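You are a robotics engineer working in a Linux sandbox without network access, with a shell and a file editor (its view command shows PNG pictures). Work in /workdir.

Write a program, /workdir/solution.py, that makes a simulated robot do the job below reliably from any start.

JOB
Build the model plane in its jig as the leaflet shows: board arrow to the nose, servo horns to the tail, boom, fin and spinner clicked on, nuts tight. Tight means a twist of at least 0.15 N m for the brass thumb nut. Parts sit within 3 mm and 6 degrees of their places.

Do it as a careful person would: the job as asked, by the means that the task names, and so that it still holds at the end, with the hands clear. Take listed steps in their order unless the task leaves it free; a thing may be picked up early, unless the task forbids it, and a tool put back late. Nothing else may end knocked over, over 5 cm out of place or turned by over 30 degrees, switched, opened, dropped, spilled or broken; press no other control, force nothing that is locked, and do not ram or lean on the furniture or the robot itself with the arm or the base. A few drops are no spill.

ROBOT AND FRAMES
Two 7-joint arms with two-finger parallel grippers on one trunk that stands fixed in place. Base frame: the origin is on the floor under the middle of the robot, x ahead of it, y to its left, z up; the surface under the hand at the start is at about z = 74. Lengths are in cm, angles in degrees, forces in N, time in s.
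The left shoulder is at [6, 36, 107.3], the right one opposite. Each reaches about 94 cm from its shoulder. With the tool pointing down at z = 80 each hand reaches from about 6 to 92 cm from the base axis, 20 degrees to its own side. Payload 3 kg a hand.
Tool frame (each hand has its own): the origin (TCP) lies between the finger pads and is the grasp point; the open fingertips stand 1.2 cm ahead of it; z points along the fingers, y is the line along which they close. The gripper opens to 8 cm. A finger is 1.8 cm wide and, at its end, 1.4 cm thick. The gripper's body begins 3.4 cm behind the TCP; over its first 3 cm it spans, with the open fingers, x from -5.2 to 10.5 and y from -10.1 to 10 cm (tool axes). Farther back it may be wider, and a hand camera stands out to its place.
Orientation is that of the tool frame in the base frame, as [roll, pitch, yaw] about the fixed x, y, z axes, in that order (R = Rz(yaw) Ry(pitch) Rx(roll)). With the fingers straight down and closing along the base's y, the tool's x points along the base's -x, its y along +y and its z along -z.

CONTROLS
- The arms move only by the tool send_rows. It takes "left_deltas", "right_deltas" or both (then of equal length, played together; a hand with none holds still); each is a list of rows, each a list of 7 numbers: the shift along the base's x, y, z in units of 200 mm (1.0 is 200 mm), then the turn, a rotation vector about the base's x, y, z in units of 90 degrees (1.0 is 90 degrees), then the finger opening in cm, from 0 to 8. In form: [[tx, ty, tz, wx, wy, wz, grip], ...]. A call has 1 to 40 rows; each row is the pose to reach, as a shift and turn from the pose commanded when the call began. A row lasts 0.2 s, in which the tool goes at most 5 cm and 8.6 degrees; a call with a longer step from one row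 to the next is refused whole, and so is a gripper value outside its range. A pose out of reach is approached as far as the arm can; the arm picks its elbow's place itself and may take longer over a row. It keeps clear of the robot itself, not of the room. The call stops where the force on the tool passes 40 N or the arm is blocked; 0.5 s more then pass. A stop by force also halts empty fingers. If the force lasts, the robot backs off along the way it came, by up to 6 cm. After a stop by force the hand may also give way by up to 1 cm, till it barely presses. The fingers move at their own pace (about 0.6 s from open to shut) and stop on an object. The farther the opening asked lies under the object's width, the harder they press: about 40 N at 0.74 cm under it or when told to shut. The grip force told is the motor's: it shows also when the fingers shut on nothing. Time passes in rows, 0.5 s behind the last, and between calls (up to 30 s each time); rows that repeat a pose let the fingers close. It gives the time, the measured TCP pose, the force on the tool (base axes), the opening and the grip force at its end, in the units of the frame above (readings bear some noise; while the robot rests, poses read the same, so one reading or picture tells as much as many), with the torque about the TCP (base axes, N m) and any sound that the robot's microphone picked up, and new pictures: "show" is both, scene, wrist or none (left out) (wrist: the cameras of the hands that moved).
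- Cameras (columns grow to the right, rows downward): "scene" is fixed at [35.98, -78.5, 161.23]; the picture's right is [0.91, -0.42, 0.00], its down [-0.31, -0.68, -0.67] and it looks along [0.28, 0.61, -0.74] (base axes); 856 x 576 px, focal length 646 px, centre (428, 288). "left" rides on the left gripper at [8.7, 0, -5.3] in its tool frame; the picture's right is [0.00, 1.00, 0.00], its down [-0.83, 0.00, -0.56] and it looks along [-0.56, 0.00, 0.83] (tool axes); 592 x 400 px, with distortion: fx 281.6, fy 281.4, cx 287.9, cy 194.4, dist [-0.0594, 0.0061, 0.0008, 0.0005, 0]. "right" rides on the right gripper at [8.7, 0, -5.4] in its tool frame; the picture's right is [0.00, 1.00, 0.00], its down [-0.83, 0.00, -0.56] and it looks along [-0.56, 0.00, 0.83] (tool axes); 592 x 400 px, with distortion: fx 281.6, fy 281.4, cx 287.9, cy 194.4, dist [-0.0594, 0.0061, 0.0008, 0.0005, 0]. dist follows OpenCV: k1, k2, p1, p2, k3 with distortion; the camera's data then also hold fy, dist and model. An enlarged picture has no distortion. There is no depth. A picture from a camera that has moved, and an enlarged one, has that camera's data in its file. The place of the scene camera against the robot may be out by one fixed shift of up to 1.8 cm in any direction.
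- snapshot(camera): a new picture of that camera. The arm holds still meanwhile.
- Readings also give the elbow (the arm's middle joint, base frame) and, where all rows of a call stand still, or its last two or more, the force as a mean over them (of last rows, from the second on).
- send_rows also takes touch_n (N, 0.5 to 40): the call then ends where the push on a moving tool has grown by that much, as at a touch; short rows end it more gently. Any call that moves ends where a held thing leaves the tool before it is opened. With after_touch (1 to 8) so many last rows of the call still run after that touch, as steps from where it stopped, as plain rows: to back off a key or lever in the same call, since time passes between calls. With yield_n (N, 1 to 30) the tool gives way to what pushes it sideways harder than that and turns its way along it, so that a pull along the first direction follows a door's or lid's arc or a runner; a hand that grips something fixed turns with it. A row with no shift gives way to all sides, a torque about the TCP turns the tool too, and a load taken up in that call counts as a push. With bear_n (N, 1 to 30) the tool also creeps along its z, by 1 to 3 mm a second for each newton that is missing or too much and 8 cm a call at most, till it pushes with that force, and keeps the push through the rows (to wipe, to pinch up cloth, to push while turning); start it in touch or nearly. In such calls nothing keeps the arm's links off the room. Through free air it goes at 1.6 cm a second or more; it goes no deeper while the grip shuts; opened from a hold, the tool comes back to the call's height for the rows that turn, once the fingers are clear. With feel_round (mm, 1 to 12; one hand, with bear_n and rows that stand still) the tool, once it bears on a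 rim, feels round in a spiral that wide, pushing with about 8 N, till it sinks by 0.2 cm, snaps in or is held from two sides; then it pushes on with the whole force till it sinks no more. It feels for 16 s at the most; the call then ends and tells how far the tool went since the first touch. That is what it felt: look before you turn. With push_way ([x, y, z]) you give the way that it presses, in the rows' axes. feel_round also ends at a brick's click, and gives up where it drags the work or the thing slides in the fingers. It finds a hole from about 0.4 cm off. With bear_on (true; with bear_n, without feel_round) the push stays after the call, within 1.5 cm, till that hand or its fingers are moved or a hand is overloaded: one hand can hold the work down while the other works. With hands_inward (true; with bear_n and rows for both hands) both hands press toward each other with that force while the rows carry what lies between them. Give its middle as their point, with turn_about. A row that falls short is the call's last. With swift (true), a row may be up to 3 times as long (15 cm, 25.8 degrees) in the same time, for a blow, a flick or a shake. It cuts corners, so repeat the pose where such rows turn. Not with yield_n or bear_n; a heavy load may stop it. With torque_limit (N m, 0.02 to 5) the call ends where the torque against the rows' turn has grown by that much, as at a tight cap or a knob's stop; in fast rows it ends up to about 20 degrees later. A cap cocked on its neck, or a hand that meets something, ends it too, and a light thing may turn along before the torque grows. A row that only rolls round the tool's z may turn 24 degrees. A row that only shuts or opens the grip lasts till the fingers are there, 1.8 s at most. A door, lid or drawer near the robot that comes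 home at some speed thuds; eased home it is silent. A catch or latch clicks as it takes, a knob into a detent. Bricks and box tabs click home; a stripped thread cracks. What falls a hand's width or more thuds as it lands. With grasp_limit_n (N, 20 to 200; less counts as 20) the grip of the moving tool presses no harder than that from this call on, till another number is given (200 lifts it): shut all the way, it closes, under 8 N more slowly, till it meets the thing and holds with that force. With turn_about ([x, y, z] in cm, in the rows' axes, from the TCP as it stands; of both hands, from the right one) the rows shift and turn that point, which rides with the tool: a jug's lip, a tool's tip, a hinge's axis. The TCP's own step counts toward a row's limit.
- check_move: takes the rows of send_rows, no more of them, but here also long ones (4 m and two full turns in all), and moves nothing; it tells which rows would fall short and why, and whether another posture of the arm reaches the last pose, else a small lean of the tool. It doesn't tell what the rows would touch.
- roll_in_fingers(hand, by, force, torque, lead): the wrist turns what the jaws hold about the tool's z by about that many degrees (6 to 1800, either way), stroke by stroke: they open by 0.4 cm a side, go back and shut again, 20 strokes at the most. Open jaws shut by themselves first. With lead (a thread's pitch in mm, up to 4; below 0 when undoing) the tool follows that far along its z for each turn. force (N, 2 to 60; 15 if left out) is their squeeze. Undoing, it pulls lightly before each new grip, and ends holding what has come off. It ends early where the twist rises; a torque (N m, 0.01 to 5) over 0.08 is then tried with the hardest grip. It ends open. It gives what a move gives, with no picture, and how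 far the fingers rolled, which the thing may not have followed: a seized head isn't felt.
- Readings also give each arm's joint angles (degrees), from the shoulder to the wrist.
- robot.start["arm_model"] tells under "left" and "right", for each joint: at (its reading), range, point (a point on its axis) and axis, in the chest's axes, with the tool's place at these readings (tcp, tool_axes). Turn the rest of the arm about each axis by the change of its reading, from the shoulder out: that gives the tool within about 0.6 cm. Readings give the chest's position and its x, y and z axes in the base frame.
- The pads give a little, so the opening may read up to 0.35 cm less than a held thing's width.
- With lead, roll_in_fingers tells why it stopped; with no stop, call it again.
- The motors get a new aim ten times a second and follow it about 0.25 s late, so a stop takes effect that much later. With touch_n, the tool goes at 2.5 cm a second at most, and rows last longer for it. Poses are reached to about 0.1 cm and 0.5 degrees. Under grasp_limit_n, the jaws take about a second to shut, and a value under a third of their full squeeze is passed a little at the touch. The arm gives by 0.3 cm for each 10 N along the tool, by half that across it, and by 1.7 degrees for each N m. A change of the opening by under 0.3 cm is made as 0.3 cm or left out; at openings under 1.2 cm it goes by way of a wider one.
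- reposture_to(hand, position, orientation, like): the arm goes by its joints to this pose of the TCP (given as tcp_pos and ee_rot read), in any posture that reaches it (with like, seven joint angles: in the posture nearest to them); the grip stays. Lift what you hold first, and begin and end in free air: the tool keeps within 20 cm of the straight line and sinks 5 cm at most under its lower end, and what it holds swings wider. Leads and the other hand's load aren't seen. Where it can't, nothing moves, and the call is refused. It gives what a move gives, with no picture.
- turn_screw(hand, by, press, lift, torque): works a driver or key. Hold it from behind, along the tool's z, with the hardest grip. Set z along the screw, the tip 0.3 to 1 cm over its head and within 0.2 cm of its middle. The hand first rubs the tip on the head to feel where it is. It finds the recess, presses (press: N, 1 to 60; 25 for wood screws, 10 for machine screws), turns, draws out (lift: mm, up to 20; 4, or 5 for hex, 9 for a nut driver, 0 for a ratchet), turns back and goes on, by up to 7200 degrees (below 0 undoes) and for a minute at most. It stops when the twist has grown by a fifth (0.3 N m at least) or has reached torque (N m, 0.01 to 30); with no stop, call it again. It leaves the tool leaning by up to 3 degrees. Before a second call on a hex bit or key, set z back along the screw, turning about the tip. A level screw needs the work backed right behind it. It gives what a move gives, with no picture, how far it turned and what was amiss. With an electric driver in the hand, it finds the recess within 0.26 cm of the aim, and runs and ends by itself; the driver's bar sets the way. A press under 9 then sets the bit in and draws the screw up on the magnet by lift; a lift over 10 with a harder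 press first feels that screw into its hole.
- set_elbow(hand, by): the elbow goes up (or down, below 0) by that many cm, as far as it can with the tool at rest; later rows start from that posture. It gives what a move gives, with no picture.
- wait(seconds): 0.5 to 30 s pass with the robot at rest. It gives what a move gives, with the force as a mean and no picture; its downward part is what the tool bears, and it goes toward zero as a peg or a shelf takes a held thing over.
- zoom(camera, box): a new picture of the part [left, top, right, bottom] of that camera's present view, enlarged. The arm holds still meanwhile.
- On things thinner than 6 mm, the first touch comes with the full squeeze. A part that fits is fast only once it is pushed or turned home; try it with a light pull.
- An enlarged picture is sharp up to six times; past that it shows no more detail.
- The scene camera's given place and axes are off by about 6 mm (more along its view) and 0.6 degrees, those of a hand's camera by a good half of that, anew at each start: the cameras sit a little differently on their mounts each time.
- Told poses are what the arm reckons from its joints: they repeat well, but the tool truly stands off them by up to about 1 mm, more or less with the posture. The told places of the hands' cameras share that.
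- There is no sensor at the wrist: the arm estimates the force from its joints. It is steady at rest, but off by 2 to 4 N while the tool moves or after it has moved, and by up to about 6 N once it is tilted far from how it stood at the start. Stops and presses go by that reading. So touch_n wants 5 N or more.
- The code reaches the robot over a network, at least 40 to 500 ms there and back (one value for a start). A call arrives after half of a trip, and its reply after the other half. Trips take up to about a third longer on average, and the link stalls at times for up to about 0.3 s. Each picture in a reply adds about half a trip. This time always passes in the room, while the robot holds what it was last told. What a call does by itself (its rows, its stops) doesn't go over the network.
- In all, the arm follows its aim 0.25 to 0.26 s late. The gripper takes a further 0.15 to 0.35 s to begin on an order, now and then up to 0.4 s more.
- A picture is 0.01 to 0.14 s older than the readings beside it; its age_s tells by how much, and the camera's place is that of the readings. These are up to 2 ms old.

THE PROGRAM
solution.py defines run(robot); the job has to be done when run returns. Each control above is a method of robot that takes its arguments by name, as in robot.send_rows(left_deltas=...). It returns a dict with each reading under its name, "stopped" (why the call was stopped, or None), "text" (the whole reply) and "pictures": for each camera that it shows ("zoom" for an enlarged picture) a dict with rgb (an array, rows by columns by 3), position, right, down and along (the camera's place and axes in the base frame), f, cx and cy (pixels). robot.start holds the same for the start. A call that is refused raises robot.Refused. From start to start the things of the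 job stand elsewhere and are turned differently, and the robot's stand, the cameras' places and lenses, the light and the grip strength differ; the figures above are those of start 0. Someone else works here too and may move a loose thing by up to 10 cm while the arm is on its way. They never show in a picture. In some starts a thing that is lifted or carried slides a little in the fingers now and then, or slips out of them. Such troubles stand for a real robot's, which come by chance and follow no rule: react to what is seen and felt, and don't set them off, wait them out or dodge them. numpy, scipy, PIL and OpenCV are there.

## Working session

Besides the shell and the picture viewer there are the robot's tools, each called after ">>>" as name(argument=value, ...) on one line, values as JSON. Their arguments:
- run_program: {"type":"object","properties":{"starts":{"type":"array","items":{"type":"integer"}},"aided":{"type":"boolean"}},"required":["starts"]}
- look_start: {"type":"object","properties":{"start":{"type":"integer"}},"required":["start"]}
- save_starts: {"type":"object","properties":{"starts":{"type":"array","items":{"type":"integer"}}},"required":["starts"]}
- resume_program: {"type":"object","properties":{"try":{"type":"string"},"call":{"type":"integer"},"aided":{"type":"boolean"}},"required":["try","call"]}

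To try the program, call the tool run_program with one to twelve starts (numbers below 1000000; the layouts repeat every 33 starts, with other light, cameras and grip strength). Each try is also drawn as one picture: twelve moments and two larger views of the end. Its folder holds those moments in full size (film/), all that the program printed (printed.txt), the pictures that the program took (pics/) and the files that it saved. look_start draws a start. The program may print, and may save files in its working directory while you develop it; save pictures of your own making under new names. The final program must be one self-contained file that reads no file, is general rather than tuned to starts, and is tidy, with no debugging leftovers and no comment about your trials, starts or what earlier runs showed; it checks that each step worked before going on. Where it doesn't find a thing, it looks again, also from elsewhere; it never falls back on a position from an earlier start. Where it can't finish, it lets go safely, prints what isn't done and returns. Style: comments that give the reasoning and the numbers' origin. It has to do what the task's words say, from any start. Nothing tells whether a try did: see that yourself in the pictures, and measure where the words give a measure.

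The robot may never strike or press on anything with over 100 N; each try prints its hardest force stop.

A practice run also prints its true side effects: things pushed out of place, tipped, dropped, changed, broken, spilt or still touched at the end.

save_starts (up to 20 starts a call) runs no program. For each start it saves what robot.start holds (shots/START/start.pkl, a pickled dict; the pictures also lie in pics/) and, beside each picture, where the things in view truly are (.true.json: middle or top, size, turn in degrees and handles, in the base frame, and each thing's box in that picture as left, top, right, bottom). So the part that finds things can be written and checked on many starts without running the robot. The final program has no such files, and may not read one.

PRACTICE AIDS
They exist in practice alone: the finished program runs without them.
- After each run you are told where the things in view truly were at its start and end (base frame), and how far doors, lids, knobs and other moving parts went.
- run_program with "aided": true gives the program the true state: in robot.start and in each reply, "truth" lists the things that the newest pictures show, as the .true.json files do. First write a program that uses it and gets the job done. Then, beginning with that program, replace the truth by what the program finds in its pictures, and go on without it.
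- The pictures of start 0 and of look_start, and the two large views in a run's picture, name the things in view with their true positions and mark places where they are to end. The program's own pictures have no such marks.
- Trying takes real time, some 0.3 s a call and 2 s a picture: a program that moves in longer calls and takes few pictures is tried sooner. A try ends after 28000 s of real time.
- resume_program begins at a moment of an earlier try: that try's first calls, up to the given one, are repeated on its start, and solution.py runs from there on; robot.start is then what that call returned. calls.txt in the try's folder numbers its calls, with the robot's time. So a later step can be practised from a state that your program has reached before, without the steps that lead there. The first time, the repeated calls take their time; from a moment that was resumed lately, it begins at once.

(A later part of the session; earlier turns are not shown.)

```bash
cd /workdir && cp -r src bak/c10 && cat src/d_kinds.py src/f_arm.py
```

```text
# ----------------------------------------------------------------------------------------------
# The parts: how each can lie, where it can be held, and where it goes.
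# ----------------------------------------------------------------------------------------------

def spins(count):
    return [turn(Z, 360 * k / count) for k in range(count)]


def site(axis, x, y, z, cost=0.0):
    """Two opposite faces (or lines, on a round body) for the pads: those of this box across that axis.
    The cost marks a poorer hold, such as one far from where the part is pushed home."""
    return axis, np.array([x, y, z], float), cost


class Kind:
    """`rests` are the ways it lies on the table as turns about x and y, the `usual` first ones being those of a
    part that was laid out rather than dropped.  `alike` are the turns that leave it looking the same."""

    def __init__(self, name, shape, keys, rests, sites, alike=1, usual=1, halves=(0,)):
        self.name, self.shape, self.keys, self.sites, self.usual = name, shape, keys.split(), sites, usual
        self.alike, self.round, self.halves = spins(alike), alike > 4, halves
        # Cardboard buckles under the jaws' full force; 20 N is the least that they can be limited to.
        self.squeeze = 20 if any(solid.paint == "card" for solid in shape.solids) else 200
        turns = [turn(X, a) @ turn(Y, b) for a, b in rests]
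        self.rests = [shift(0, 0, -apply(R, shape.points)[:, 2].min()) @ R for R in turns]

    def same(self, A, B, cm, degrees):
        """Whether two poses of it agree that well."""
        slant = np.degrees(np.arccos(np.clip(A[:3, 2] @ B[:3, 2], -1, 1)))
        return np.linalg.norm(apply(A, self.shape.middle) - apply(B, self.shape.middle)) < cm \
            and (slant if self.round else min(angle_between(A @ S, B) for S in self.alike)) < degrees

    def nearest(self, T, to):
        """Of the poses that look like T, the one that is turned most like `to`."""
        return min((T @ S for S in self.alike), key=lambda A: angle_between(A, to))

    def levelled(self, T):
        """The same pose, but of a round part on its side with its y axis level."""
        if self.round and abs(T[2, 2]) < 0.7:
            return T @ turn(Z, np.degrees(np.arctan2(-T[2, 1], -T[2, 0])))
        return T

    def grounded(self, T, z):
        """The pose raised or lowered to rest on the level z."""
        return shift(0, 0, z - apply(T, self.shape.points)[:, 2].min()) @ T

    def settled(self, T, z):
        """The pose that it comes to when let go on the level z."""
        ups = np.array([S[:3, :3] @ rest[2, :3] for rest in self.rests for S in self.alike]) @ T[:3, :3].T
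        middle = apply(T, self.shape.middle)
        rock = pose(rotation(np.cross(ups[ups[:, 2].argmax()], Z)), middle) @ shift(*-middle)
        return self.levelled(self.grounded(rock @ T, z))

    @cached_property
    def grips(self):
        """Half a turn brings a round part's grips onto those with the fingers swapped."""
        grips = []
        for site, sign in itertools.product(self.sites, SIDES[self.round:]):
            y, z, x = np.roll(np.eye(3), -site[0], 0)
            square = pose(np.c_[sign * x, sign * y, z], site[1].mean(1))
            grips += [Grip(self.shape, site, square @ turn(Y, angle)) for angle in range(0, 360, 10)]
        return grips

    def pinches(self, up):
        """Grips from about `up` (in its own frame), along its faces and at any slant that the jaws can make good;
        the squarest come first."""
        skews = (0,) if self.round and abs(up[2]) > 0.7 else range(-45, 46, 15)
        slants = [(turn(Z, skew) @ turn(X, roll) @ turn(Y, pitch), (skew / 25) ** 2 + (roll / 15) ** 2 + (pitch / 50) ** 2)
                  for skew, roll, pitch in itertools.product(skews, range(-20, 21, 10), range(-30, 51, 10))]
        found = []
        for site, sign in itertools.product(self.sites, SIDES[self.round:]):
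            y = sign * np.eye(3)[site[0]]
            if abs(y @ up) < 0.25:
                x = unit(np.cross(up, y))
                room = max(np.abs(x) @ np.ptp(site[1], axis=1) - 1.2, 0)
                for along in np.linspace(-room / 2, room / 2, 1 + int(np.ceil(room / 1.5))):
                    square = pose(np.c_[x, y, np.cross(x, y)], site[1].mean(1) + along * x)
                    found += [(cost + site[2] / 3 + abs(along) / 8, site, square @ slant) for slant, cost in slants]
        return (Grip(self.shape, site, T) for _, site, T in sorted(found, key=lambda f: f[0]))

    @cached_property
    def patterns(self):
        """For each rest, by the first of the key paints that shows in it."""
        return [[next(p for p in (Pattern(self.shape, rest, key, side=side) for key in self.keys) if p.shows)
                 for side in self.halves] for rest in self.rests]


UP, OVER, LEFT, RIGHT, FRONT, BACK = (0, 0), (180, 0), (90, 0), (-90, 0), (0, 90), (0, -90)

SERVO = Kind("servo", servo_shape(), "white", [UP, LEFT, RIGHT],
             [site(1, (-1.4, 1.4), (-0.65, 0.65), (0, 2.6)), site(0, (-1.95, 1.95), (-0.64, 0.64), (1.85, 2.05), 1)])
RECEIVER = Kind("receiver", receiver_shape(), "purple", [UP, LEFT, FRONT],
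                [site(1, (-0.95, 0.95), (-2, 2), (0.15, 1.65)), site(0, (-1.1, 1.1), (-1.85, 1.85), (0.15, 1.65))], 2)
BATTERY = Kind("battery", battery_shape(), "yellow", [UP, OVER, LEFT],
               [site(1, (-2.85, 2.85), (-1.5, 1.5), (0.25, 1.95)), site(0, (-3.1, 3.1), (-1.25, 1.25), (0.25, 1.95), 1)], 2)
SPACER = Kind("spacer", spacer_shape(), "blue", [UP, FRONT], [site(1, (0, 0), (-0.6, 0.6), (0.05, 1.25))], 24)
BOARD = Kind("board", board_shape(), "mint", [UP, OVER],
             [site(1, (-1.1, 1.1), (-2.5, 2.5), (0, 1.1)),
              *[site(0, (-1.1, 1.1), (y - 0.25, y + 0.25), (0.16, 1.1), 2) for y in (-2.25, 2.25)]])
BOOM = Kind("boom", boom_shape(), "orange", [UP, LEFT, RIGHT],
            [site(1, (-2, 2), (-1, 1), (0, 2)), site(2, (-2, 2), (-1, 1), (0, 2), 2),
             *[site(axis, (x - 2.3, x + 2.3), (-0.7, 0.7), (0, 1.4), 1) for axis in (1, 2) for x in (-4.4, -9)],
             site(1, (-15.8, -11.4), (-1, 1), (0, 1.4), 2), site(0, (-15.05, -12.15), (0, 0), (1.4, 3.65), 2)], usual=3)
TAILPLANE = Kind("tailplane", tailplane_shape(), "card", [UP, OVER],
                 [site(1, (-2.2, 2.2), (-0.8, 0.8), (0.3, 1.2)), site(0, (-2.2, 2.2), (-0.8, 0.8), (0.3, 1.2), 0.5)],
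                 halves=SIDES)
FIN = Kind("fin", fin_shape(), "card", [(96.4, 0), (-96.4, 0), UP],
           [site(0, (-2.2, 2.2), (-0.9, 0.9), (0, 1.4)), site(1, (-2.2, 2.2), (-0.9, 0.9), (0, 1.4)),
            site(2, (-2.2, 2.2), (-0.9, -0.3), (0, 1.4), 2), site(2, (-2.2, 2.2), (0.3, 0.9), (0, 1.4), 2)], usual=2)
WINGS = [Kind(f"{paint}-tipped wing", wing_shape(s, paint), paint + " card", [UP, (180 + 12 * s, 0)],
              [site(1, (-2.4, 2.4), (-0.9, 0.9), (0.3, 3)), site(0, (-2.4, 2.4), (-0.9, 0.9), (0.3, 3), 0.3)])
         for s, paint in ((1, "red"), (-1, "green"))]
BRIDGE = Kind("bridge", bridge_shape(), "orange", [UP],
              [site(0, (-1.3, 1.3), (y - 2, y + 2), (0, 0.79), abs(y) / 3) for y in (0, 4.7)], 2)
NUT = Kind("thumb nut", nut_shape(), "brass", [UP, OVER, FRONT], [site(1, (0, 0), (-1.2, 1.2), (0.4, 1.25))], 24)
MOTOR = Kind("motor", motor_shape(), "red", [UP, (0, 101.7)], [site(1, (0, 0), (-1.4, 1.4), (0.4, 2.82))], 4)
PROPELLER = Kind("propeller", propeller_shape(), "black", [UP], [site(1, (0, 0), (-0.75, 0.75), (0, 1))], 2)
SPINNER = Kind("spinner", spinner_shape(), "white", [(0, 97), UP], [site(1, (0, 0), (-1.1, 1.1), (0, 1.16))], 24, usual=2)

# Large and distinct parts are looked for first, so that their pixels can't be taken for a smaller one's.
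KIT = [*WINGS, TAILPLANE, FIN, BOOM, BRIDGE, BATTERY, PROPELLER, MOTOR, BOARD, RECEIVER, *[NUT] * 2, *[SPACER] * 4,
       *[SERVO] * 2, SPINNER]


class Part:
    """One piece of the kit.  T is its pose (None while unknown), `in_hand` its pose in the tool that holds it.
    `pushes` counts how often it was let go in its place without being home."""

    def __init__(self, kind):
        self.kind, self.shape = kind, kind.shape
        self.T, self.in_hand, self.last_seen, self.pushes, self.mounted = None, None, None, 0, False

    def lose(self, near):
        self.T, self.in_hand, self.last_seen, self.pushes = None, None, near, 0


class Step:
    """One part's place, as a pose in the frame of what it goes on: an earlier step's part, or else the fuselage.

    It comes in against `out` (in that frame) and is guided over the last `lead` cm.  `fix` is how it is made fast.
    """

    def __init__(self, kind, place, lead, on=None, out=Z, fix=None):
        self.kind, self.place, self.lead, self.on, self.out, self.fix = kind, place, lead, on, np.array(out), fix
        self.part = None


def leaflet_steps():
    """The steps in the leaflet's order.  Heights are sums of the parts' own; leads are those of pegs and pockets."""
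    boom = Step(BOOM, shift(-15.21, 0, PAD_TOP), 1.63, fix="click")
    motor = Step(MOTOR, shift(13.09, 0, SHAFT_Z) @ turn(Y, 90), 3.1)
    return [*[Step(SERVO, shift(-5.8, 1.7 * s, FLOOR), 1.0) for s in SIDES],
            Step(RECEIVER, shift(-10.4, 0, FLOOR), 0.6), Step(BATTERY, shift(9.2, 0, FLOOR), 0.8),
            *[Step(SPACER, shift(1.8 * s, 1.8 * t, FLOOR), 2.4) for s in SIDES for t in SIDES],
            Step(BOARD, shift(0, 0, FLOOR + 1.3), 1.1), boom,
            Step(TAILPLANE, shift(-13.6, 0, 1.4), 2.4, boom), Step(FIN, shift(-13.6, 0, 2.6), 1.2, boom, fix="click"),
            *[Step(wing, shift(2.8, 5.5 * s, PAD_TOP), 4.84) for wing, s in zip(WINGS, (1, -1))],
            Step(BRIDGE, shift(4.0, 0, PAD_TOP + 3.0), 1.84),
            *[Step(NUT, shift(4.0, 5.5 * s, PAD_TOP + 3.79), 1.05, fix="thread") for s in SIDES], motor,
            Step(PROPELLER, shift(0, 0, 3.35), 2.13, motor), Step(SPINNER, shift(0, 0, 4.35), 1.13, motor, fix="click")]


# ----------------------------------------------------------------------------------------------
# Keeping clear of things, and moving an arm.
# ----------------------------------------------------------------------------------------------

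class Trouble(Exception):
    """A step went wrong and may be tried again; the message says what was seen or felt."""


class Refusal(Trouble):
    """The robot refused a call, and nothing moved."""


class Failure(Exception):
    """The job can't go on."""


class Obstacles:
    """Things to keep clear of, as (shape, pose) pairs, in a room whose table and walls go with the plane's frame."""

    # The wall behind the tail stands 65 cm or more from the tray's middle, the one behind the leaflet 45 cm.
    WALLS = np.array([(1, 0, 0, 64.5), (0, -1, 0, 44)], float)

    def __init__(self, plane, things, far=2.5):
        self.plane, self.things, self.far = plane, things, far
        self.points = np.vstack([apply(T, shape.cloud) for shape, T in things]).astype(np.float32)
        self.walls = self.WALLS @ inv(plane)

    def beside(self, shape, T):
        """These obstacles and one more."""
        return Obstacles(self.plane, [*self.things, (shape, T)], self.far)

    def around(self, point, radius):
        """Leaves out, for speed, what lies farther from that point."""
        self.points = self.points[np.linalg.norm(self.points - point, axis=1) < radius]
        return self

    @cached_property
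    def tree(self):
        return cKDTree(self.points)

    def walled(self, points, radii=0):
        """The gap of these balls to the walls and the table."""
        walls = (points @ self.walls[:, :3].T + self.walls[:, 3]).min(1)
        return (np.minimum(walls, points[:, 2] - self.plane[2, 3]) - radii).min()

    def _local(self, T, low, high):
        local = (self.points - T[:3, 3].astype(np.float32)) @ T[:3, :3].astype(np.float32)
        for k in range(3):
            local = local[(local[:, k] > low[k] - self.far) & (local[:, k] < high[k] + self.far)]
        return local

    def gap(self, shape, T):
        """The gap between a shape and the things, up to `far`."""
        local = self._local(T, shape.middle - shape.size / 2, shape.middle + shape.size / 2)
        return -shape.depth(local).max(initial=-self.far)

    def hand_gaps(self, T, opening):
        """The gaps of the fingers to things, and of the gripper's body to things, table and walls."""
        local = self._local(T, (-5.2, -10.3, -17), (10.75, 10.3, 1.2))
        near = local[(np.abs(local[:, 0]) < 1 + self.far) & (local[:, 2] > -3.4 - self.far)]
        near[:, 1] = np.abs(near[:, 1]) - opening / 2
        tips = -FINGER.depth(near[near[:, 1] < 2.6 + self.far]).max(initial=-self.far)
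        body = -PALM.depth(local[local[:, 2] < -3.4 + self.far]).max(initial=-self.far)
        return tips, min(body, self.walled(apply(T, PALM.points)))

    def arm_gap(self, balls, other):
        """The gap of an arm's balls to the room and the things; to the other arm's balls 4 cm more are kept."""
        centres, radii = balls
        apart = np.linalg.norm(centres[:, None] - other[0], axis=2) - radii[:, None] - other[1] - 4
        things = self.tree.query(centres[2:], distance_upper_bound=12)[0] - radii[2:]
        return min(apart.min(), things.min(), self.walled(centres, radii + 1))


class Arm:
    """One arm with its gripper and camera.  `aim` is the pose last commanded, `tool` the one last read."""

    def __init__(self, robot, side):
        self.robot, self.side = robot, side
        self.chain, self.camera = Chain(robot.start, side), Camera()
        self.read(robot.start)
        self.aim, self.opening, self.clicked = self.tool, 8.0, False
        lens = robot.start["pictures"][side]
        self.lens = Picture(lens, self.camera)
        self.mount = inv(self.tool) @ self.lens.told
        # It waits high up by its own shoulder, where the other arm never needs to go.
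        self.parking = (shift(33, 35, 112) if side == "left" else shift(30, -50, 112)) @ DOWN
        self.parked = self.chain.posture(self.parking)[0]

    @property
    def is_parked(self):
        return np.linalg.norm((self.aim - self.parking)[:3, 3]) < 1

    @property
    def holds(self):
        return self.opening == 0 and self.gap > 0.5

    def balls(self, q):
        """Balls round the arm with its gripper, shoulder and foot, for the other arm to avoid."""
        (centres, radii), shoulder = self.chain.balls(q), self.chain.shoulder
        more = apply(self.chain.forward(q), (2, 0, -6)), (shoulder + centres[0]) / 2, shoulder, shoulder - 14 * Z, shoulder - 28 * Z
        return np.vstack([centres, *more]), np.r_[radii, 11, 10, 11, 10, 12]

    def read(self, reply):
        value = {key[len(self.side) + 1:]: reply[key] for key in reply if key.startswith(self.side + "_")}
        self.tool = pose(Rotation.from_euler("xyz", value["ee_rot"], degrees=True).as_matrix(), value["tcp_pos"])
        self.q, self.gap = np.array(value["joint angles"], float), value["finger_gap"]
        self.force = np.array(value.get("mean force", value["contact_force"]), float)
        self.reply = reply

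    def call(self, control, **arguments):
        try:
            reply = getattr(self.robot, control)(**arguments)
        except self.robot.Refused as refusal:
            raise Refusal(f"the {self.side} arm refused {control}: {refusal}")
        if self.side + "_tcp_pos" in reply:
            self.read(reply)
        self.clicked |= any(sound in str(reply.get("heard")) for sound in ("snap", "click"))
        return reply

    def rows(self, poses, opening=None, **options):
        """Goes through the poses; returns why it was stopped, if it was."""
        self.opening = self.opening if opening is None else float(np.clip(opening, 0, 8))
        deltas = [[*((T - self.aim)[:3, 3] / 20), *(rotvec(T @ inv(self.aim)) / (np.pi / 2)), self.opening] for T in poses]
        reply = self.call("send_rows", **{self.side + "_deltas": np.array(deltas).tolist()}, **options)
        self.aim = self.tool if reply["stopped"] else poses[-1]
        if "left the tool" in (reply["stopped"] or ""):
            raise Trouble(reply["stopped"])
        return reply["stopped"]

    def line(self, T, step=3.0, start=None):
        """Poses from the aim to T, at most `step` cm and twice as many degrees apart."""
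        start = self.aim if start is None else start
        count = int(np.clip(np.ceil(max(np.linalg.norm((T - start)[:3, 3]), angle_between(T, start) / 2) / step), 1, 30))
        return [blend(start, T, (k + 1) / count) for k in range(count)]

    def go(self, T, step=1.5, **options):
        """Goes straight to T, where nothing should be in the way."""
        if np.abs(T - self.aim).max() > 1e-4 and self.rows(self.line(T, step), **options):
            raise Trouble(self.reply["stopped"])

    def feel(self, T, newtons=6.0, step=0.2):
        """Goes slowly toward T till it touches something; returns how far it still is from there."""
        start, way = self.aim, (T - self.aim)[:3, 3]
        if self.rows(self.line(T, step), touch_n=newtons):
            self.aim = blend(start, T, (self.tool - start)[:3, 3] @ way / (way @ way + 1e-9))
        return (T - self.tool)[:3, 3]

    def bear(self, way, newtons, **options):
        """Pushes that way with this force, going along as far as things give."""
        if not self.rows([self.aim] * 3, bear_n=newtons, push_way=way.tolist(), **options):
            # Arm and trunk give by some 0.45 mm a newton, so the pose commanded is left that much deeper.
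            self.aim = shift(*0.045 * newtons * way) @ self.tool

    def back_off(self, cm):
        """Draws the hand back along its fingers.  Whatever it pressed on, it then rests at the pose commanded."""
        stopped = self.rows(self.line(self.tool @ shift(0, 0, -cm), 0.6, self.tool))
        self.aim = self.tool
        if stopped:
            raise Trouble(stopped)

    def jaws(self, opening):
        if abs(opening - self.opening) > 0.01:
            self.rows([self.aim], opening)

    def shut(self, newtons):
        self.rows([self.aim] * 2, 0, grasp_limit_n=newtons)

    def swing_to(self, q, T, depth=0):
        """Goes by its joints to the posture q of the pose T, in two halves where the robot refuses the whole."""
        try:
            reply = self.call("reposture_to", hand=self.side, position=T[:3, 3].tolist(), like=q.tolist(),
                              orientation=Rotation.from_matrix(T[:3, :3]).as_euler("xyz", degrees=True).tolist())
        except Refusal:
            if depth > 1:
                raise
            half = (self.q + q) / 2
            self.swing_to(half, self.chain.forward(half), depth + 1)
            return self.swing_to(q, T, depth + 1)
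        self.aim = self.tool if reply["stopped"] else T
        if reply["stopped"]:
            raise Trouble(reply["stopped"])

    def camera_pose(self, T):
        return T @ self.mount @ self.camera.error

    def picture(self, middle=None, radius=0.0):
        """A picture: the whole view, or enlarged round a ball.  Past six times, it would show no more detail."""
        if middle is None:
            data = self.call("snapshot", camera=self.side)["pictures"][self.side]
        else:
            size, local = np.array([self.lens.width, self.lens.height]), apply(inv(self.camera_pose(self.tool)), middle)
            span = size * np.clip(2 * radius * self.lens.f / max(local[2], 3) / size[1], 1 / 6, 1)
            corner = np.clip(self.lens.pixels(local) - span / 2, 0, size - span)
            box = np.r_[np.floor(corner), np.minimum(np.ceil(corner + span), size)].astype(int).tolist()
            data = self.call("zoom", camera=self.side, box=box)["pictures"]["zoom"]
        return Picture(data, self.camera, fingers(self.tool, self.gap))
```

```bash
cd /workdir && cat src/i_plan.py | head -300
```

```text
# ----------------------------------------------------------------------------------------------
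# Choosing arm and grip for a part, and the stops on the table that it may need on its way.
# ----------------------------------------------------------------------------------------------

# From this far back along the tool the camera sees a part at 37 degrees to the fingers.
HOVER = 6.5


def lean(R):
    """The cost of tool axes: fingers straight down are best, and the line that they close along should be level."""
    down, tilt = np.degrees(np.arccos(np.clip(-R[..., 2, 2], -1, 1))), np.degrees(np.arcsin(np.minimum(np.abs(R[..., 2, 1]), 1)))
    return np.where((down < 92) & (tilt < 22), (down / 55) ** 2 + (tilt / 15) ** 2, np.inf)


class Stance:
    """An arm's way to stand at a part in the pose T: the margins' costs over a grip's shifts, and all other cost."""

    def __init__(self, T, crowding, cost):
        self.T, self.crowding, self.cost = T, crowding, cost


class Station:
    """Where a part is taken or left: any of some poses, which it leaves or enters by the shift `out`.
    That of a `step` is its seat, or lies `short` of it.  A part that comes here on an `errand` serves as a stick
    on its way, and has to reach 7 cm ahead of the TCP for that: then the gripper's body passes over the fuselage."""

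    def __init__(self, bench, poses, obstacles, margins, out=3 * Z, step=None, short=0.0):
        self.bench, self.poses, self.obstacles, self.margins = bench, np.array(poses), obstacles, margins
        self.out, self.step, self.short, self.errand, self.known = out, step, short, None, {}
        self.upright = step is not None and step.fix == "thread"
        middle = self.poses[:, :3, 3].mean(0)
        self.points = obstacles.points[np.sum((obstacles.points - middle) ** 2, 1) < 34 ** 2]
        self.arms = [arm for arm in bench.arms if np.linalg.norm((middle - arm.chain.shoulder)[:2]) < 104]

    def leans(self, grip):
        costs = lean(self.poses @ grip.T) + (np.inf if self.errand and grip.ahead < 7 else 0)
        return np.where(costs < 1e-3, costs, np.inf) if self.upright else costs

    def stances(self, grip, arm):
        """The few best ways for that arm to stand here with that grip."""
        if grip not in self.known:
            self.known[grip] = [Stance(T, grip.crowding(T, self.points, self.bench.plane[2, 3], self.margins)
                                       + np.where(self.upright * grip.sideways, np.inf, 0)[:, None], cost)
                                for T, cost in zip(self.poses, self.leans(grip)) if cost < np.inf]
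        if (grip, arm) not in self.known:
            found, other = [], self.bench.other(arm)
            for stance in self.known[grip]:
                costs = grip.costs + stance.crowding
                tool = stance.T @ grip.at(costs.argmin())
                if costs.min() < np.inf and np.linalg.norm((tool[:3, 3] - arm.chain.shoulder)[:2]) < 90 \
                        and self.obstacles.walled(apply(tool, PALM.points)) > 0.3:
                    q, strain = arm.chain.posture(tool)
                    if strain < 8 and self.obstacles.arm_gap(arm.chain.balls(q), other.balls(other.parked)) > -0.5:
                        found.append((costs.min(), Stance(stance.T, stance.crowding, stance.cost + 0.4 * strain)))
            self.known[grip, arm] = [stance for _, stance in sorted(found, key=lambda f: f[0] + f[1].cost)[:5]]
        return self.known[grip, arm]

    def margin(self, cost):
        return next(margin for margin in self.margins if margin.cost == cost)


class Move:
    """One arm carries a part from `source` to `goal`, with the tool at `hold` in the part's frame."""

    stick = None

    def __init__(self, arm, grip, take, taken, put, left):
        costs = grip.costs + taken.crowding + left.crowding
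        index = costs.argmin()
        self.cost = costs.flat[index] + taken.cost + left.cost
        if self.cost < np.inf:
            self.arm, self.grip, self.hold, self.source, self.goal = arm, grip, grip.at(index), taken.T, left.T
            self.take, self.put, self.shape, self.site = take, put, grip.shape, grip.T[:3, 3]
            self.opening = min(grip.width + 2 * take.margin(taken.crowding.flat[index]).pads, 8)
            self.release = min(grip.width + 2 * put.margin(left.crowding.flat[index]).pads, 8)

    def __lt__(self, other):
        return self.cost < other.cost

    def follow(self, T, q, shifted, reserve=7):
        """The pose and posture after a straight shift, or None if the arm can't follow it all the way."""
        for s in (0.25, 0.5, 0.75, 1):
            here, last = shift(*s * shifted) @ T, q
            q = None if last is None else self.arm.chain.posture(here, last, reserve)[0]
            if q is None or np.abs(q - last).max() > 30:
                return None
        return here, q

    def comes_and_goes(self, bench, taking, leaving):
        """Whether the empty hand gets to the part, by way of its `hover`, and away from it afterwards.
        What has gone wrong twice isn't tried a third time."""
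        arm, parked = self.arm, (self.arm.parking, self.arm.parked)
        tried = [move.source @ move.hold for move in bench.failed if move.arm is arm and move.shape is self.shape]
        if sum(np.linalg.norm((T - taking[0])[:3, 3]) < 2 and angle_between(T, taking[0]) < 15 for T in tried) > 1 \
                or min(self.take.obstacles.hand_gaps(taking[0], self.opening)) < 0:
            return False
        self.hover, back = (self.follow(T, q, -cm * T[:3, 2], 2) for (T, q), cm in ((taking, HOVER), (leaving, HOVER / 2)))
        return bool(self.hover and back
                    and bench.route(arm, parked, self.hover, self.take.obstacles.beside(self.shape, self.source),
                                    self.opening if self.stick else 8, self.stick)
                    and bench.route(arm, back, parked, self.put.obstacles.beside(self.shape, self.goal), self.release, self.stick))

    def works(self, bench):
        """Follows the whole move through, and keeps the pose and posture `above` its goal."""
        taking, leaving = ((T, self.arm.chain.posture(T)[0]) for T in (self.source @ self.hold, self.goal @ self.hold))
        self.above = self.follow(*leaving, self.put.out)
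        return bool(self.above and self.comes_and_goes(bench, taking, leaving) and bench.route(
            self.arm, taking, self.above, self.take.obstacles, self.grip.width, (self.shape, inv(self.hold))))

    def swept(self):
        """The poses that the tool and the part go through near where the part lies."""
        return [self.source @ self.hold @ shift(0, 0, -back) for back in np.linspace(0, HOVER, 5)], [self.source]


class Drag(Move):
    """A move that draws a part along just over the table.  The jaws may stand askew, and then turn it as they shut."""

    LIFT = 0.25

    def __init__(self, arm, grip, take, taken):
        super().__init__(arm, grip, take, taken, take, taken)
        tool, site = self.source @ self.hold, apply(self.source, grip.T[:3, 3])
        across = self.source[:3, grip.axis] * np.sign(grip.T[grip.axis, 1])
        self.turned = shift(*site) @ turn(Z, np.degrees(swing(Z, across, tool[:3, 1]))) @ shift(*-site) @ self.source

    def swept(self):
        way = (self.goal - self.source)[:3, 3]
        shifts = [shift(*s * way + self.LIFT * Z) for s in np.linspace(0, 1, 2 + int(np.linalg.norm(way)))]
        return ([S @ self.source @ self.hold for S in shifts] + super().swept()[0],
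                [S @ T for S in shifts for T in (self.source, self.turned)])

    def works(self, bench):
        obstacles, (tools, poses) = self.take.obstacles, self.swept()
        if any(obstacles.gap(self.shape, T) < (0.1 if k > 3 else -0.1) for k, T in enumerate(poses)) \
                or any(np.any(np.less(obstacles.hand_gaps(T, self.opening), (0.1, 0.4))) for T in tools[1:]):
            return False
        taking = self.source @ self.hold, self.arm.chain.posture(self.source @ self.hold)[0]
        leaving = self.follow(*taking, (self.goal - self.source)[:3, 3])
        return bool(leaving) and self.comes_and_goes(bench, taking, leaving)


class Push(Drag):
    """A finger pushes a part along the table with one of its four sides.  With the jaws open, most of the gripper's
    body stands to one side of that finger, so this works in corners where no grip does.  Where even that finds no
    room, or no reach, a long part in the hand serves as a `stick`: that is its shape and its pose in the tool.

    The `numbers` are the tool's yaw, pitch and roll, the finger's place along the tool's y, how high the tip stays
    over the table and how far beside the part's middle, and the length of the push."""

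    LOW, HIGH = np.array([(-180, -35, -30, -4, 0.2, -0.4, 2.5), (180, 52, 30, 4, 1.0, 0.4, 17)])

    def __init__(self, arm, part, take, stick, side, numbers):
        self.arm, self.shape, self.source, self.take, self.put = arm, part.shape, part.T, take, take
        self.stick, self.side, self.numbers, self.site = stick, side, numbers, part.shape.middle
        yaw, pitch, roll, offset, lift, beside, length = numbers
        R = turn(Z, yaw) @ turn(X, roll) @ turn(Y, pitch) @ DOWN
        self.opening = self.release = arm.gap if stick else 2 * abs(offset)
        self.way = unit(apply(R, side) * (1, 1, 0))
        self.goal = shift(*length * self.way) @ part.T
        # Coordinates along the push, across it and up from the table under the part's middle.
        frame = pose(np.c_[self.way, np.cross(Z, self.way), Z], np.r_[apply(part.T, self.site)[:2], take.bench.plane[2, 3]])
        body = apply(inv(frame) @ part.T, part.shape.cloud)
        body = body[np.abs(body[:, 1]) < 1]
        tips = ([(stick[0], R @ stick[1])] if stick else []) + fingers(R, self.opening)[::1 if offset > 0 else -1]
        tips = [apply(T, shape.cloud) @ frame[:3, :3] for shape, T in tips]
        z, lowest, top = lift - min(tip[:, 2].min() for tip in tips), tips[0][:, 2].min(), body[:, 2].max(initial=0)
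        face = tips[0][tips[0][:, 2] < lowest + np.clip(top - lowest - z, 0.3, 1.5)]
        # A stick's far end is known less well than a finger, and one that lies nearly level has no end to push with.
        place = (body[:, 0].min(initial=0) - (0.8 if stick else 0.45) - face[:, 0].max(), beside - face[:, 1].mean(), z)
        # A part that is only caught by its upper third rolls aside.
        self.overlap = 0.65 * top + 0.15 - z - tips[0][np.abs(tips[0][:, 1] + place[1]) < 0.25, 2].min(initial=9)
        self.hold = inv(part.T) @ pose(R, apply(frame, place))
        # A side that slants may tip the part or ride up on it.
        self.cost = (apply(R, side)[2] / 0.45) ** 2 + (pitch / 50) ** 2 + (roll / 30) ** 2 + lift + abs(beside) + length / 12 \
            + max(np.ptp(face[:, :2], axis=0).max() - 4, 0) + 5 * max(0.35 - lift, 0) * bool(stick)

    def room(self, obstacles, tool):
        gaps = np.add(obstacles.hand_gaps(tool, self.opening), (0.1, -0.1))
        return min(*gaps, obstacles.gap(self.stick[0], tool @ self.stick[1]) - 0.1) if self.stick else min(gaps)

    def margins(self, empty, full):
        """The room to spare at places along the way, among obstacles without the part and with it."""
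        start, way = self.source @ self.hold, (self.goal - self.source)[:3, 3]
        yield self.overlap
        # The likeliest to fail come first.  A board of the jig is 1.2 cm thick, so it can't be missed between places.
        between = [(along, 0) for along in np.linspace(0, 1, 2 + int(np.linalg.norm(way) / 1.2))[1:-1]]
        for along, back in ((0, 0), (1, 0), *between[1::3], (0, 2), (0, 4), (0, HOVER), (1, 2), (1, 4), *between[::3], *between[2::3]):
            tool = shift(*along * way) @ start @ shift(0, 0, -back)
            yield self.arm.chain.slack(tool) + 0.1
            yield self.room(empty if along else full, tool)

    def swept(self):
        way = (self.goal - self.source)[:3, 3]
        poses = [shift(*s * way) @ self.source for s in np.linspace(0, 1, 2 + int(2 * np.linalg.norm(way)))]
        return [T @ self.hold for T in poses] + Move.swept(self)[0], poses

    def works(self, bench):
        start, way = self.source @ self.hold, (self.goal - self.source)[:3, 3]
        taking = start, self.arm.chain.posture(start, reserve=2)[0]
        leaving = self.follow(*taking, way, 2)
        return bool(leaving) and all(self.room(self.take.obstacles, tool) > 0.04 for tool in self.swept()[0]) \
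            and self.comes_and_goes(bench, taking, leaving)


class Places:
    """How awkward it would be to take a part that was shifted over the table, and how far it can slide each way."""

    def __init__(self, bench, part):
        self.bench, self.middle, things = bench, apply(part.T, part.shape.middle), bench.obstacles(part)
        self.outline = apply(part.T, part.shape.cloud)[::5, :2]
        things.around(self.middle, 32 + part.shape.radius)
        # The gripper's body comes down to 4 cm over the table and reaches 10.3 cm to each side.
        self.tall, self.every = (np.unique(np.round(2 * things.points[things.points[:, 2] > bench.plane[2, 3] + z, :2]), axis=0) / 2
                                 for z in (3.7, -1))
        self.every, least = cKDTree(self.every), min(things.gap(part.shape, part.T) - 0.03, 0.1)
        self.free = [next((cm - 0.5 for cm in np.arange(0.5, 18, 0.5) if not bench.on_table(self.middle + cm * way)
                           or things.gap(part.shape, shift(*cm * way) @ part.T) < least), 18) for way in ring(0, 0, 0, 1, 72)]
        self.here = self.cost(np.zeros(3))

    def cost(self, way):
        reach = min(np.linalg.norm((self.middle + way - arm.chain.shoulder)[:2]) for arm in self.bench.arms)
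        (x, y), narrow = (self.tall - (self.middle + way)[:2]).T, np.zeros(6)
        # How far tall things reach into a circle of 12 cm, along each of six lines through its middle.
        np.maximum.at(narrow, (np.degrees(np.arctan2(y, x)) // 30 % 6).astype(int), 12 - np.hypot(x, y))
        return narrow.max() / 4 + narrow.mean() / 2 + max(reach - 75, 0) / 2 + max(35 - reach, 0) \
            + max(3 - self.every.query(self.outline + way[:2], distance_upper_bound=3)[0].min(), 0) / 2

    def gain(self, way):
        """How much better the place at the end of that shift is; nothing if the part can't slide there."""
        free = self.free[round(np.degrees(np.arctan2(way[1], way[0])) / 5) % 72]
        return self.here - self.cost(way) if np.linalg.norm(way) <= free else 0


def moves(kind, take, put):
    """The moves from one station to another, about in the order of their cost."""
    bounds = [(grip.cost + take.leans(grip).min() + put.leans(grip).min(), grip) for grip in kind.grips]
    waiting = []
    for bound, grip in sorted((b for b in bounds if b[0] < np.inf), key=lambda b: b[0]):
        # What a grip costs beyond this bound is seldom under 0.5.
        while waiting and waiting[0].cost < bound + 0.5:
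            yield heapq.heappop(waiting)
        for arm in take.arms:
            if arm in put.arms and grip.costs.min() < np.inf:
                for taken in take.stances(grip, arm):
                    for move in (Move(arm, grip, take, taken, put, left) for left in put.stances(grip, arm)):
                        if move.cost < np.inf:
                            heapq.heappush(waiting, move)
    yield from sorted(waiting)


class Planner(Bench):
    def __init__(self, robot):
        super().__init__(robot)
        self.steps, self.failed, self.doubtful, spare = leaflet_steps(), [], [], list(self.parts)
        self.random = np.random.default_rng(0)
        for step in self.steps:
            step.part = spare.pop([part.kind for part in spare].index(step.kind))

    def target(self, step):
        """Where the step's part belongs, and the way out from there."""
        base = self.plane if step.on is None else step.on.part.T if step.on.part.mounted else self.target(step.on)[0]
        return base @ step.place, base[:3, :3] @ step.out

    def coming(self, steps):
        """The parts of those steps that are still to do, as they will stand."""
        return [(step.kind.shape, self.target(step)[0]) for step in steps if not step.part.mounted]

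    def source(self, part, T, obstacles):
        return Station(self, [T @ S for S in part.kind.alike], obstacles, TAKING)

    def seat(self, step, obstacles, short=0.0):
        """The station at the step's place, or `short` of it for a grip that can't go the whole way."""
        T, out = self.target(step)
        return Station(self, [shift(*short * out) @ T @ S for S in step.kind.alike], obstacles, LEAVING,
                       (step.lead + 1 - short) * out, step, short)

    def surroundings(self, step):
        """The things round the step's part as they will stand at its turn."""
        earlier = [other for other in self.steps[:self.steps.index(step)] if not other.part.mounted]
        return Obstacles(self.plane, self.things(step.part, *[other.part for other in earlier]) + self.coming(earlier))

    def seats(self, step):
        then = self.surroundings(step)
        return [self.seat(step, then, short) for short in (0, 0.55) if step.lead > short + 0.5 and not (short and step.fix == "thread")]

    def spots(self, part, obstacles):
        """Free places on the table, away from the plane as it will be: two in easy reach of both arms, one of each."""
        things = Obstacles(self.plane, obstacles.things + self.coming(self.steps))
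        spots = apply(self.plane, list(itertools.product(np.arange(-52, 46, 2.0), np.arange(-38 + part.shape.radius, 20, 2), [0])))
        free = cKDTree(things.points[:, :2]).query(spots[:, :2])[0] - part.shape.radius
        spots, costs = spots[free > 2], np.maximum(9 - free[free > 2], 0) / 2
        away = np.linalg.norm(spots - part.T[:3, 3], axis=1)
        each = []
        for arm in self.arms:
            reach, apart = (np.linalg.norm((spots - point)[:, :2], axis=1) for point in (arm.chain.shoulder, self.other(arm).parking[:3, 3]))
            each.append(np.maximum(reach - 62, 0) / 8 + np.maximum(42 - reach, 0) / 6 + np.maximum(32 - apart, 0) / 3)
        chosen = []
        for awkward in (np.max(each, 0), np.max(each, 0), *each):
```

```bash
cd /workdir && sed -n 300,460p src/i_plan.py; cat dev/lib.py dev/resume.py
```

```text
        for awkward in (np.max(each, 0), np.max(each, 0), *each):
            chosen += itertools.islice((spot for spot in spots[np.argsort(costs + awkward + away / 60)]
                                        if all(np.linalg.norm(spot - other) > 12 for other in chosen)), 1)
        return chosen

    def stops(self, part, obstacles):
        """Stations on the table, for each way that the part can lie.  The hand can turn a part by some 85 degrees
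        between two stops, so the part may also be left on an edge, to rock the last 14 degrees by itself."""
        stations, table = [], self.plane[2, 3]
        for spot in self.spots(part, obstacles):
            for rest in part.kind.rests:
                centred = shift(*-apply(rest, part.shape.middle)[:2]) @ rest
                tilts = [turn(axis, 14 * s) for axis in (X, Y) for s in SIDES]
                for count, rocks in ((18, [np.eye(4)]), (8, tilts))[:1 + (rest[2, :3] @ part.T[2, :3] < 0.7)]:
                    poses = [part.kind.grounded(shift(*spot) @ S @ rock @ centred, table) for S in spins(count) for rock in rocks]
                    stations.append(Station(self, poses, obstacles, LEAVING[:1]))
        return stations

    def onward(self, part, take, via, seats, count, limit):
        """The first move of a way to one of the seats by `count` of the stops, whose last move costs under the limit."""
        if not count:
            for seat in seats:
                cheap = itertools.takewhile(lambda move: move.cost < limit, moves(part.kind, take, seat))
                sound = (move for move in cheap if move.cost + 3 * move.grip.cost < limit)
                for move in itertools.islice(sound, 12):
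                    if move.works(self):
                        return move
            return None
        for stop in via:
            tried = []
            for move in itertools.islice(moves(part.kind, take, stop), 80):
                if len(tried) < 5 and time.process_time() < self.patience \
                        and not any(part.kind.same(move.goal, goal, 1, 50) for goal in tried) and move.works(self):
                    tried.append(move.goal)
                    there = self.source(part, part.kind.settled(move.goal, self.plane[2, 3]), (stop if count > 1 else seats[0]).obstacles)
                    if self.onward(part, there, via, seats, count - 1, limit):
                        return move
        return None

    def ways(self, part, obstacles, seats, tries):
        """The first move toward one of the seats, for the first of these (stops, limit) pairs that has one, or None."""
        take, via = self.source(part, part.T, obstacles), self.stops(part, obstacles)
        for count, limit in tries:
            self.patience = time.process_time() + 2 * limit + 5
            move = self.onward(part, take, via, seats, count, limit)
            if move:
                return move
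        return None

    def plan(self, step):
        """The next move for the step's part, as things will stand at the step's turn, or None.
        A stop on the table is worth it where it leads to a much better hold."""
        return self.ways(step.part, self.surroundings(step), self.seats(step), ((0, 5), (1, 5), (0, 14), (1, 14), (2, 14)))

    def clearing(self, step, room=0.2):
        """A move that takes the step's part from its place now, best to where it can be mounted from, or None.
        If it has to be a push, that leaves the hand so much `room`."""
        part, now = step.part, self.obstacles(step.part)
        take = self.source(part, part.T, now)
        # What lies upside down is best turned onto its side.
        via = sorted(self.stops(part, now), key=lambda stop: part.T[2, 2] < -0.7 and abs(stop.poses[0][2, 2]) > 0.5)
        anywhere = next((move for stop in via for move in itertools.islice(moves(part.kind, take, stop), 12) if move.works(self)), None)
        if anywhere:
            return self.ways(part, now, self.seats(step), ((1, 5), (1, 14))) or anywhere
        return self.drag(part, take) or self.push(part, take.arms, room)

    def endangered(self, step):
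        """Whether the step's part lies where the plane will grow, or where it will be out of the hand's way by then."""
        ahead = self.coming(self.steps[:self.steps.index(step)])
        return Obstacles(self.plane, ahead).gap(step.kind.shape, step.part.T) < 1.5 or not self.plan(step)

    def drag(self, part, take):
        """A way to draw a part that no grip can lift to where the hand has room and reach for it, or None."""
        places, ways = Places(self, part), np.vstack([ring(0, 0, 0, r, 24) for r in (3, 6, 9, 13, 17)])
        gains = np.array([places.gain(way) - np.linalg.norm(way) / 15 for way in ways])
        goals = [shift(*ways[k]) for k in np.argsort(-gains) if gains[k] > 0.5]
        self.patience = time.process_time() + 60
        # The better half of the places is worth a search through all the pinches.
        for some in filter(None, (goals[:len(goals) // 2:1 + len(goals) // 30], goals[len(goals) // 2::1 + len(goals) // 20])):
            for grip in part.kind.pinches(part.T[2, :3]) if time.process_time() < self.patience else ():
                for arm in take.arms if take.leans(grip).min() < np.inf and grip.costs.min() < np.inf else ():
                    for move in (Drag(arm, grip, take, taken) for taken in take.stances(grip, arm)[:2]):
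                        for goal in some:
                            move.goal = goal @ move.source
                            if move.works(self):
                                return move
        return None

    def push(self, part, arms, wanted, stick=None):
        """A way to push a part to a better place with the `wanted` room to spare, or None.  That room is often a narrow
        one among seven numbers: many tries are strewn over their ranges, then the better ones are varied ever less."""
        places, random = Places(self, part), self.random
        take = self.source(part, part.T, self.obstacles(part))
        empty = Obstacles(self.plane, take.obstacles.things, 0.8).around(places.middle, 45 if stick else 36)
        full = empty.beside(part.shape, part.T).around(places.middle, 35 if stick else 24)

        def rated(push, bar):
            gain = places.gain((push.goal - push.source)[:3, 3])
            base, least = min(gain, 5) - push.cost if gain > 0.2 * places.here else -np.inf, 0.6
            for margin in push.margins(empty, full) if base > -np.inf else ():
                least = min(least, margin)
                if base + 12 * least < bar:
                    break
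            return base + 12 * least, least, push

        span, tries = Push.HIGH - Push.LOW, []
        for arm, side in itertools.product(arms, (X, -X, Y, -Y)):
            tries += heapq.nlargest(8, (rated(Push(arm, part, take, stick, side, Push.LOW + span * random.random(7)), -25)
                                        for _ in range(1000)), key=lambda t: t[0])
        for keep, step in ((48, 0.12), (28, 0.06), (16, 0.03), (12, 0.015)):
            tries = heapq.nlargest(keep, (t for t in tries if t[0] > -np.inf), key=lambda t: t[0])
            for k, _ in itertools.product(range(len(tries)), range(90)):
                merit, _, push = tries[k]
                varied = push.numbers + span * step * (0.4, 1, 1, 2, 2, 3, 2) * random.normal(size=7) * (random.random(7) < 0.5)
                varied[1:] = np.clip(varied, Push.LOW, Push.HIGH)[1:]
                tries[k] = max(tries[k], rated(Push(push.arm, part, take, stick, push.side, varied), merit), key=lambda t: t[0])
        self.log("  pushes", [(round(m, 1), round(l, 2)) for m, l, _ in sorted(tries, key=lambda t: -t[0])[:5]])
        return next((push for _, least, push in sorted(tries, key=lambda t: -t[0]) if least > wanted and push.works(self)), None)

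    def stick_move(self, stick, arm, errand):
        """The next move toward having that long part in this arm's hand as a stick, or None."""
        now = self.obstacles(stick)
        ends = [stop for stop in self.stops(stick, now) if arm in stop.arms]
        for stop in ends:
            stop.arms, stop.errand = [arm], errand
        return self.ways(stick, now, ends, ((0, 14), (1, 14))) if ends else None

    def second_grip(self, step):
        """A move that takes the step's part where it stands, not quite home, with room to push it on."""
        part, (T, out), obstacles = step.part, self.target(step), self.obstacles(step.part)
        proud = (part.T - T)[:3, 3] @ out
        for short in (0, 0.15, 0.55) if proud > 0.8 else (0, 0.15):
            seat = self.seat(step, obstacles, short)
            for move in itertools.islice((m for m in moves(part.kind, seat, seat) if m.source is m.goal), 12):
                if move.works(self):
                    move.source = shift(*(proud - short) * out) @ move.goal
                    return move
        return None

    def blocker(self, step, staying, room):
        """The step of the loose part that is most in the way of the hand at this step's part, or None."""
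        near = {other: other.part.T for other in self.steps if other is not step and other not in staying
                and not other.part.mounted and other.part.T is not None
                and np.linalg.norm((other.part.T - step.part.T)[:3, 3]) < 20 + other.kind.shape.radius}
        for other in near:
            other.part.T = None
        move = near and self.clearing(step, room)
        for other, T in near.items():
            other.part.T = T
        if not move:
            return None
        tools, poses = move.swept()
        gaps = {}
        for other, T in near.items():
            thing = Obstacles(self.plane, [(other.kind.shape, T)])
            gaps[other] = min(*(min(thing.hand_gaps(tool, move.opening)) for tool in tools),
                              *(thing.gap(step.kind.shape, place) for place in poses))
        return min(gaps, key=gaps.get) if min(gaps.values()) < 2 else None
import os; os.environ["OPENBLAS_NUM_THREADS"]="1"
import warnings; warnings.filterwarnings('ignore',message='Gimbal')
import sys,pickle,json,glob,time
sys.path.insert(0,'/workdir/dev')
for _f in sorted(glob.glob('/workdir/src/*.py')): exec(compile(open(_f).read(),_f,'exec'))
from ms import mont
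np.set_printoptions(precision=2,suppress=True,linewidth=190)
def show(T): return np.r_[T[:3,3],Rotation.from_matrix(T[:3,:3]).as_euler('xyz',degrees=True)]
def tp(o,s): return pose(Rotation.from_euler('xyz',o[s+'_ee_rot'],degrees=True).as_matrix(),o[s+'_tcp_pos'])
def overlay(p,items,sc=1,others=(),sig=1.3):
    im=cv2.resize(p.rgb,None,fx=sc,fy=sc,interpolation=cv2.INTER_CUBIC)
    for sh,T in items:
        t=Trace(p,sh,T,3*sig,[(a,b) for a,b in list(items)+list(others) if a is not sh or b is not T],most=1500)
        if not len(t.at): continue
        su=t.support(inv(p.T)@T,sig)
        for uv,s in zip(t.uv,su):
            u,v=((uv+.5)*sc-.5).round().astype(int); im[v,u]=(0,255,0) if s>.4 else (255,0,0); im[v,min(u+1,im.shape[1]-1)]=im[v,u]
    return im
def unpack(o):
    o=dict(o)
    if o.get('pictures'): o['pictures']={k:{**v,'rgb':cv2.imdecode(np.frombuffer(v['rgb'],np.uint8),1)} for k,v in o['pictures'].items()}
    return o
def rundir(r):
    return r if os.path.isdir(r) else sorted(glob.glob(f'/workdir/runs/{r}'))[-1]
def readlog(r):
    L=[]
    with open(rundir(r)+'/log.pkl','rb') as f:
        while True:
            try: L.append(pickle.load(f))
            except EOFError: return L
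class Fake:
    class Refused(Exception): pass
    def __init__(s,st): s.start=st
def survey_of(r,count=14):
    L=readlog(r); st=unpack(L[0][1]); b=Bench(Fake(st)); first=[Picture(st['pictures'][a.side],a.camera,fingers(a.tool,8)) for a in b.arms]; P=[]
    for e in L[1:]:
        if e[0]!='call': continue
        o=unpack(e[3])
        if 'left_tcp_pos' in o:
            for a in b.arms: a.read(o); a.aim=a.tool
        elif e[1]=='snapshot':
            a=b.arms[e[2]['camera']=='right']; P.append(Picture(o['pictures'][a.side],a.camera,fingers(a.tool,a.gap)))
            if len(P)==2 and P[0].camera is not P[1].camera: first,P=P,[]
            if len(P)==count: break
    return b,first,P
def bench_of(r):
    d=rundir(r)
    with open(d+'/log.pkl','rb') as f: st=unpack(pickle.load(f)[1])
    S=pickle.load(open(d+'/state.pkl','rb')); b=(Job if 'Job' in globals() else Planner)(Fake(st))
    b.plane,b.leaflet=S['plane'],S['leaflet']
    for a,(e,c) in zip(b.arms,S['cams']):
        a.camera.error,a.camera.cast=e,c; a.aim=a.tool=a.parking; a.q=a.chain.posture(a.parking)[0]
    for p,T in zip(b.parts,S['parts']): p.T=None if T is None else p.kind.grounded(T,b.plane[2,3])
    return b
class Log:
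    """a run's calls; at(n) puts the bench's arms as they were after call n and gives that call's picture"""
    def __init__(s,r):
        s.d=rundir(r); L=readlog(r); s.calls=[e for e in L if e[0]=='call']; s.states=pickle.load(open(s.d+'/states.pkl','rb'))
        s.b=Job(Fake(unpack(L[0][1]))); s.b.log=lambda *a:None
    def state(s,n):
        S=[S for S in s.states if S['n']<=n][-1]; b=s.b; b.plane,b.leaflet=S['plane'],S['leaflet']
        for a,(e,c) in zip(b.arms,S['cams']): a.camera.error,a.camera.cast=e,c
        for p,T,m in zip(b.parts,S['parts'],S['mounted']): p.T,p.mounted=T,m
        return b
    def at(s,n):
        o=next(e[3] for e in s.calls[n-1::-1] if 'left_tcp_pos' in e[3])
        for a in s.b.arms: a.read(o); a.aim=a.tool
        e=s.calls[n-1]; s.arm=s.b.arms[(e[2].get('camera') or e[2].get('hand') or ('left' if 'left_deltas' in e[2] else 'right'))=='right']
        if e[3].get('pictures'): return Picture(list(unpack(e[3])['pictures'].values())[0],s.arm.camera,fingers(s.arm.tool,s.arm.gap))
"usage: resume.py run [call [code]]: lists the checkpoints, or builds solution.py to go on from one"
import sys,pickle,glob,base64,zlib,subprocess,numpy as np,cv2
d=sorted(glob.glob(f'/workdir/runs/{sys.argv[1]}*'))[-1]; states=pickle.load(open(d+'/states.pkl','rb'))
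if len(sys.argv)<3: print(d,sorted({(S['n'],sum(S['mounted'])) for S in states})); sys.exit()
S=[S for S in states if S['n']==int(sys.argv[2])][-1]; start=pickle.load(open(d+'/log.pkl','rb'))[1]
start['pictures']={k:{**v,'rgb':cv2.imencode('.png',np.zeros_like(cv2.imdecode(np.frombuffer(v['rgb'],np.uint8),1)))[1].tobytes()} for k,v in start['pictures'].items()}
blob=base64.b64encode(zlib.compress(pickle.dumps((start,S)))).decode()
code=open('/workdir/dev/'+sys.argv[3]).read() if len(sys.argv)>3 else 'def go_on(b): b.build(); b.finish()\n'
open('/workdir/dev/s5.py','w').write(code+f'\n@guarded\ndef run(robot):\n    go_on(resumed(robot,"{blob}"))\n')
subprocess.run([sys.executable,'/workdir/dev/build.py','s5.py'])
```

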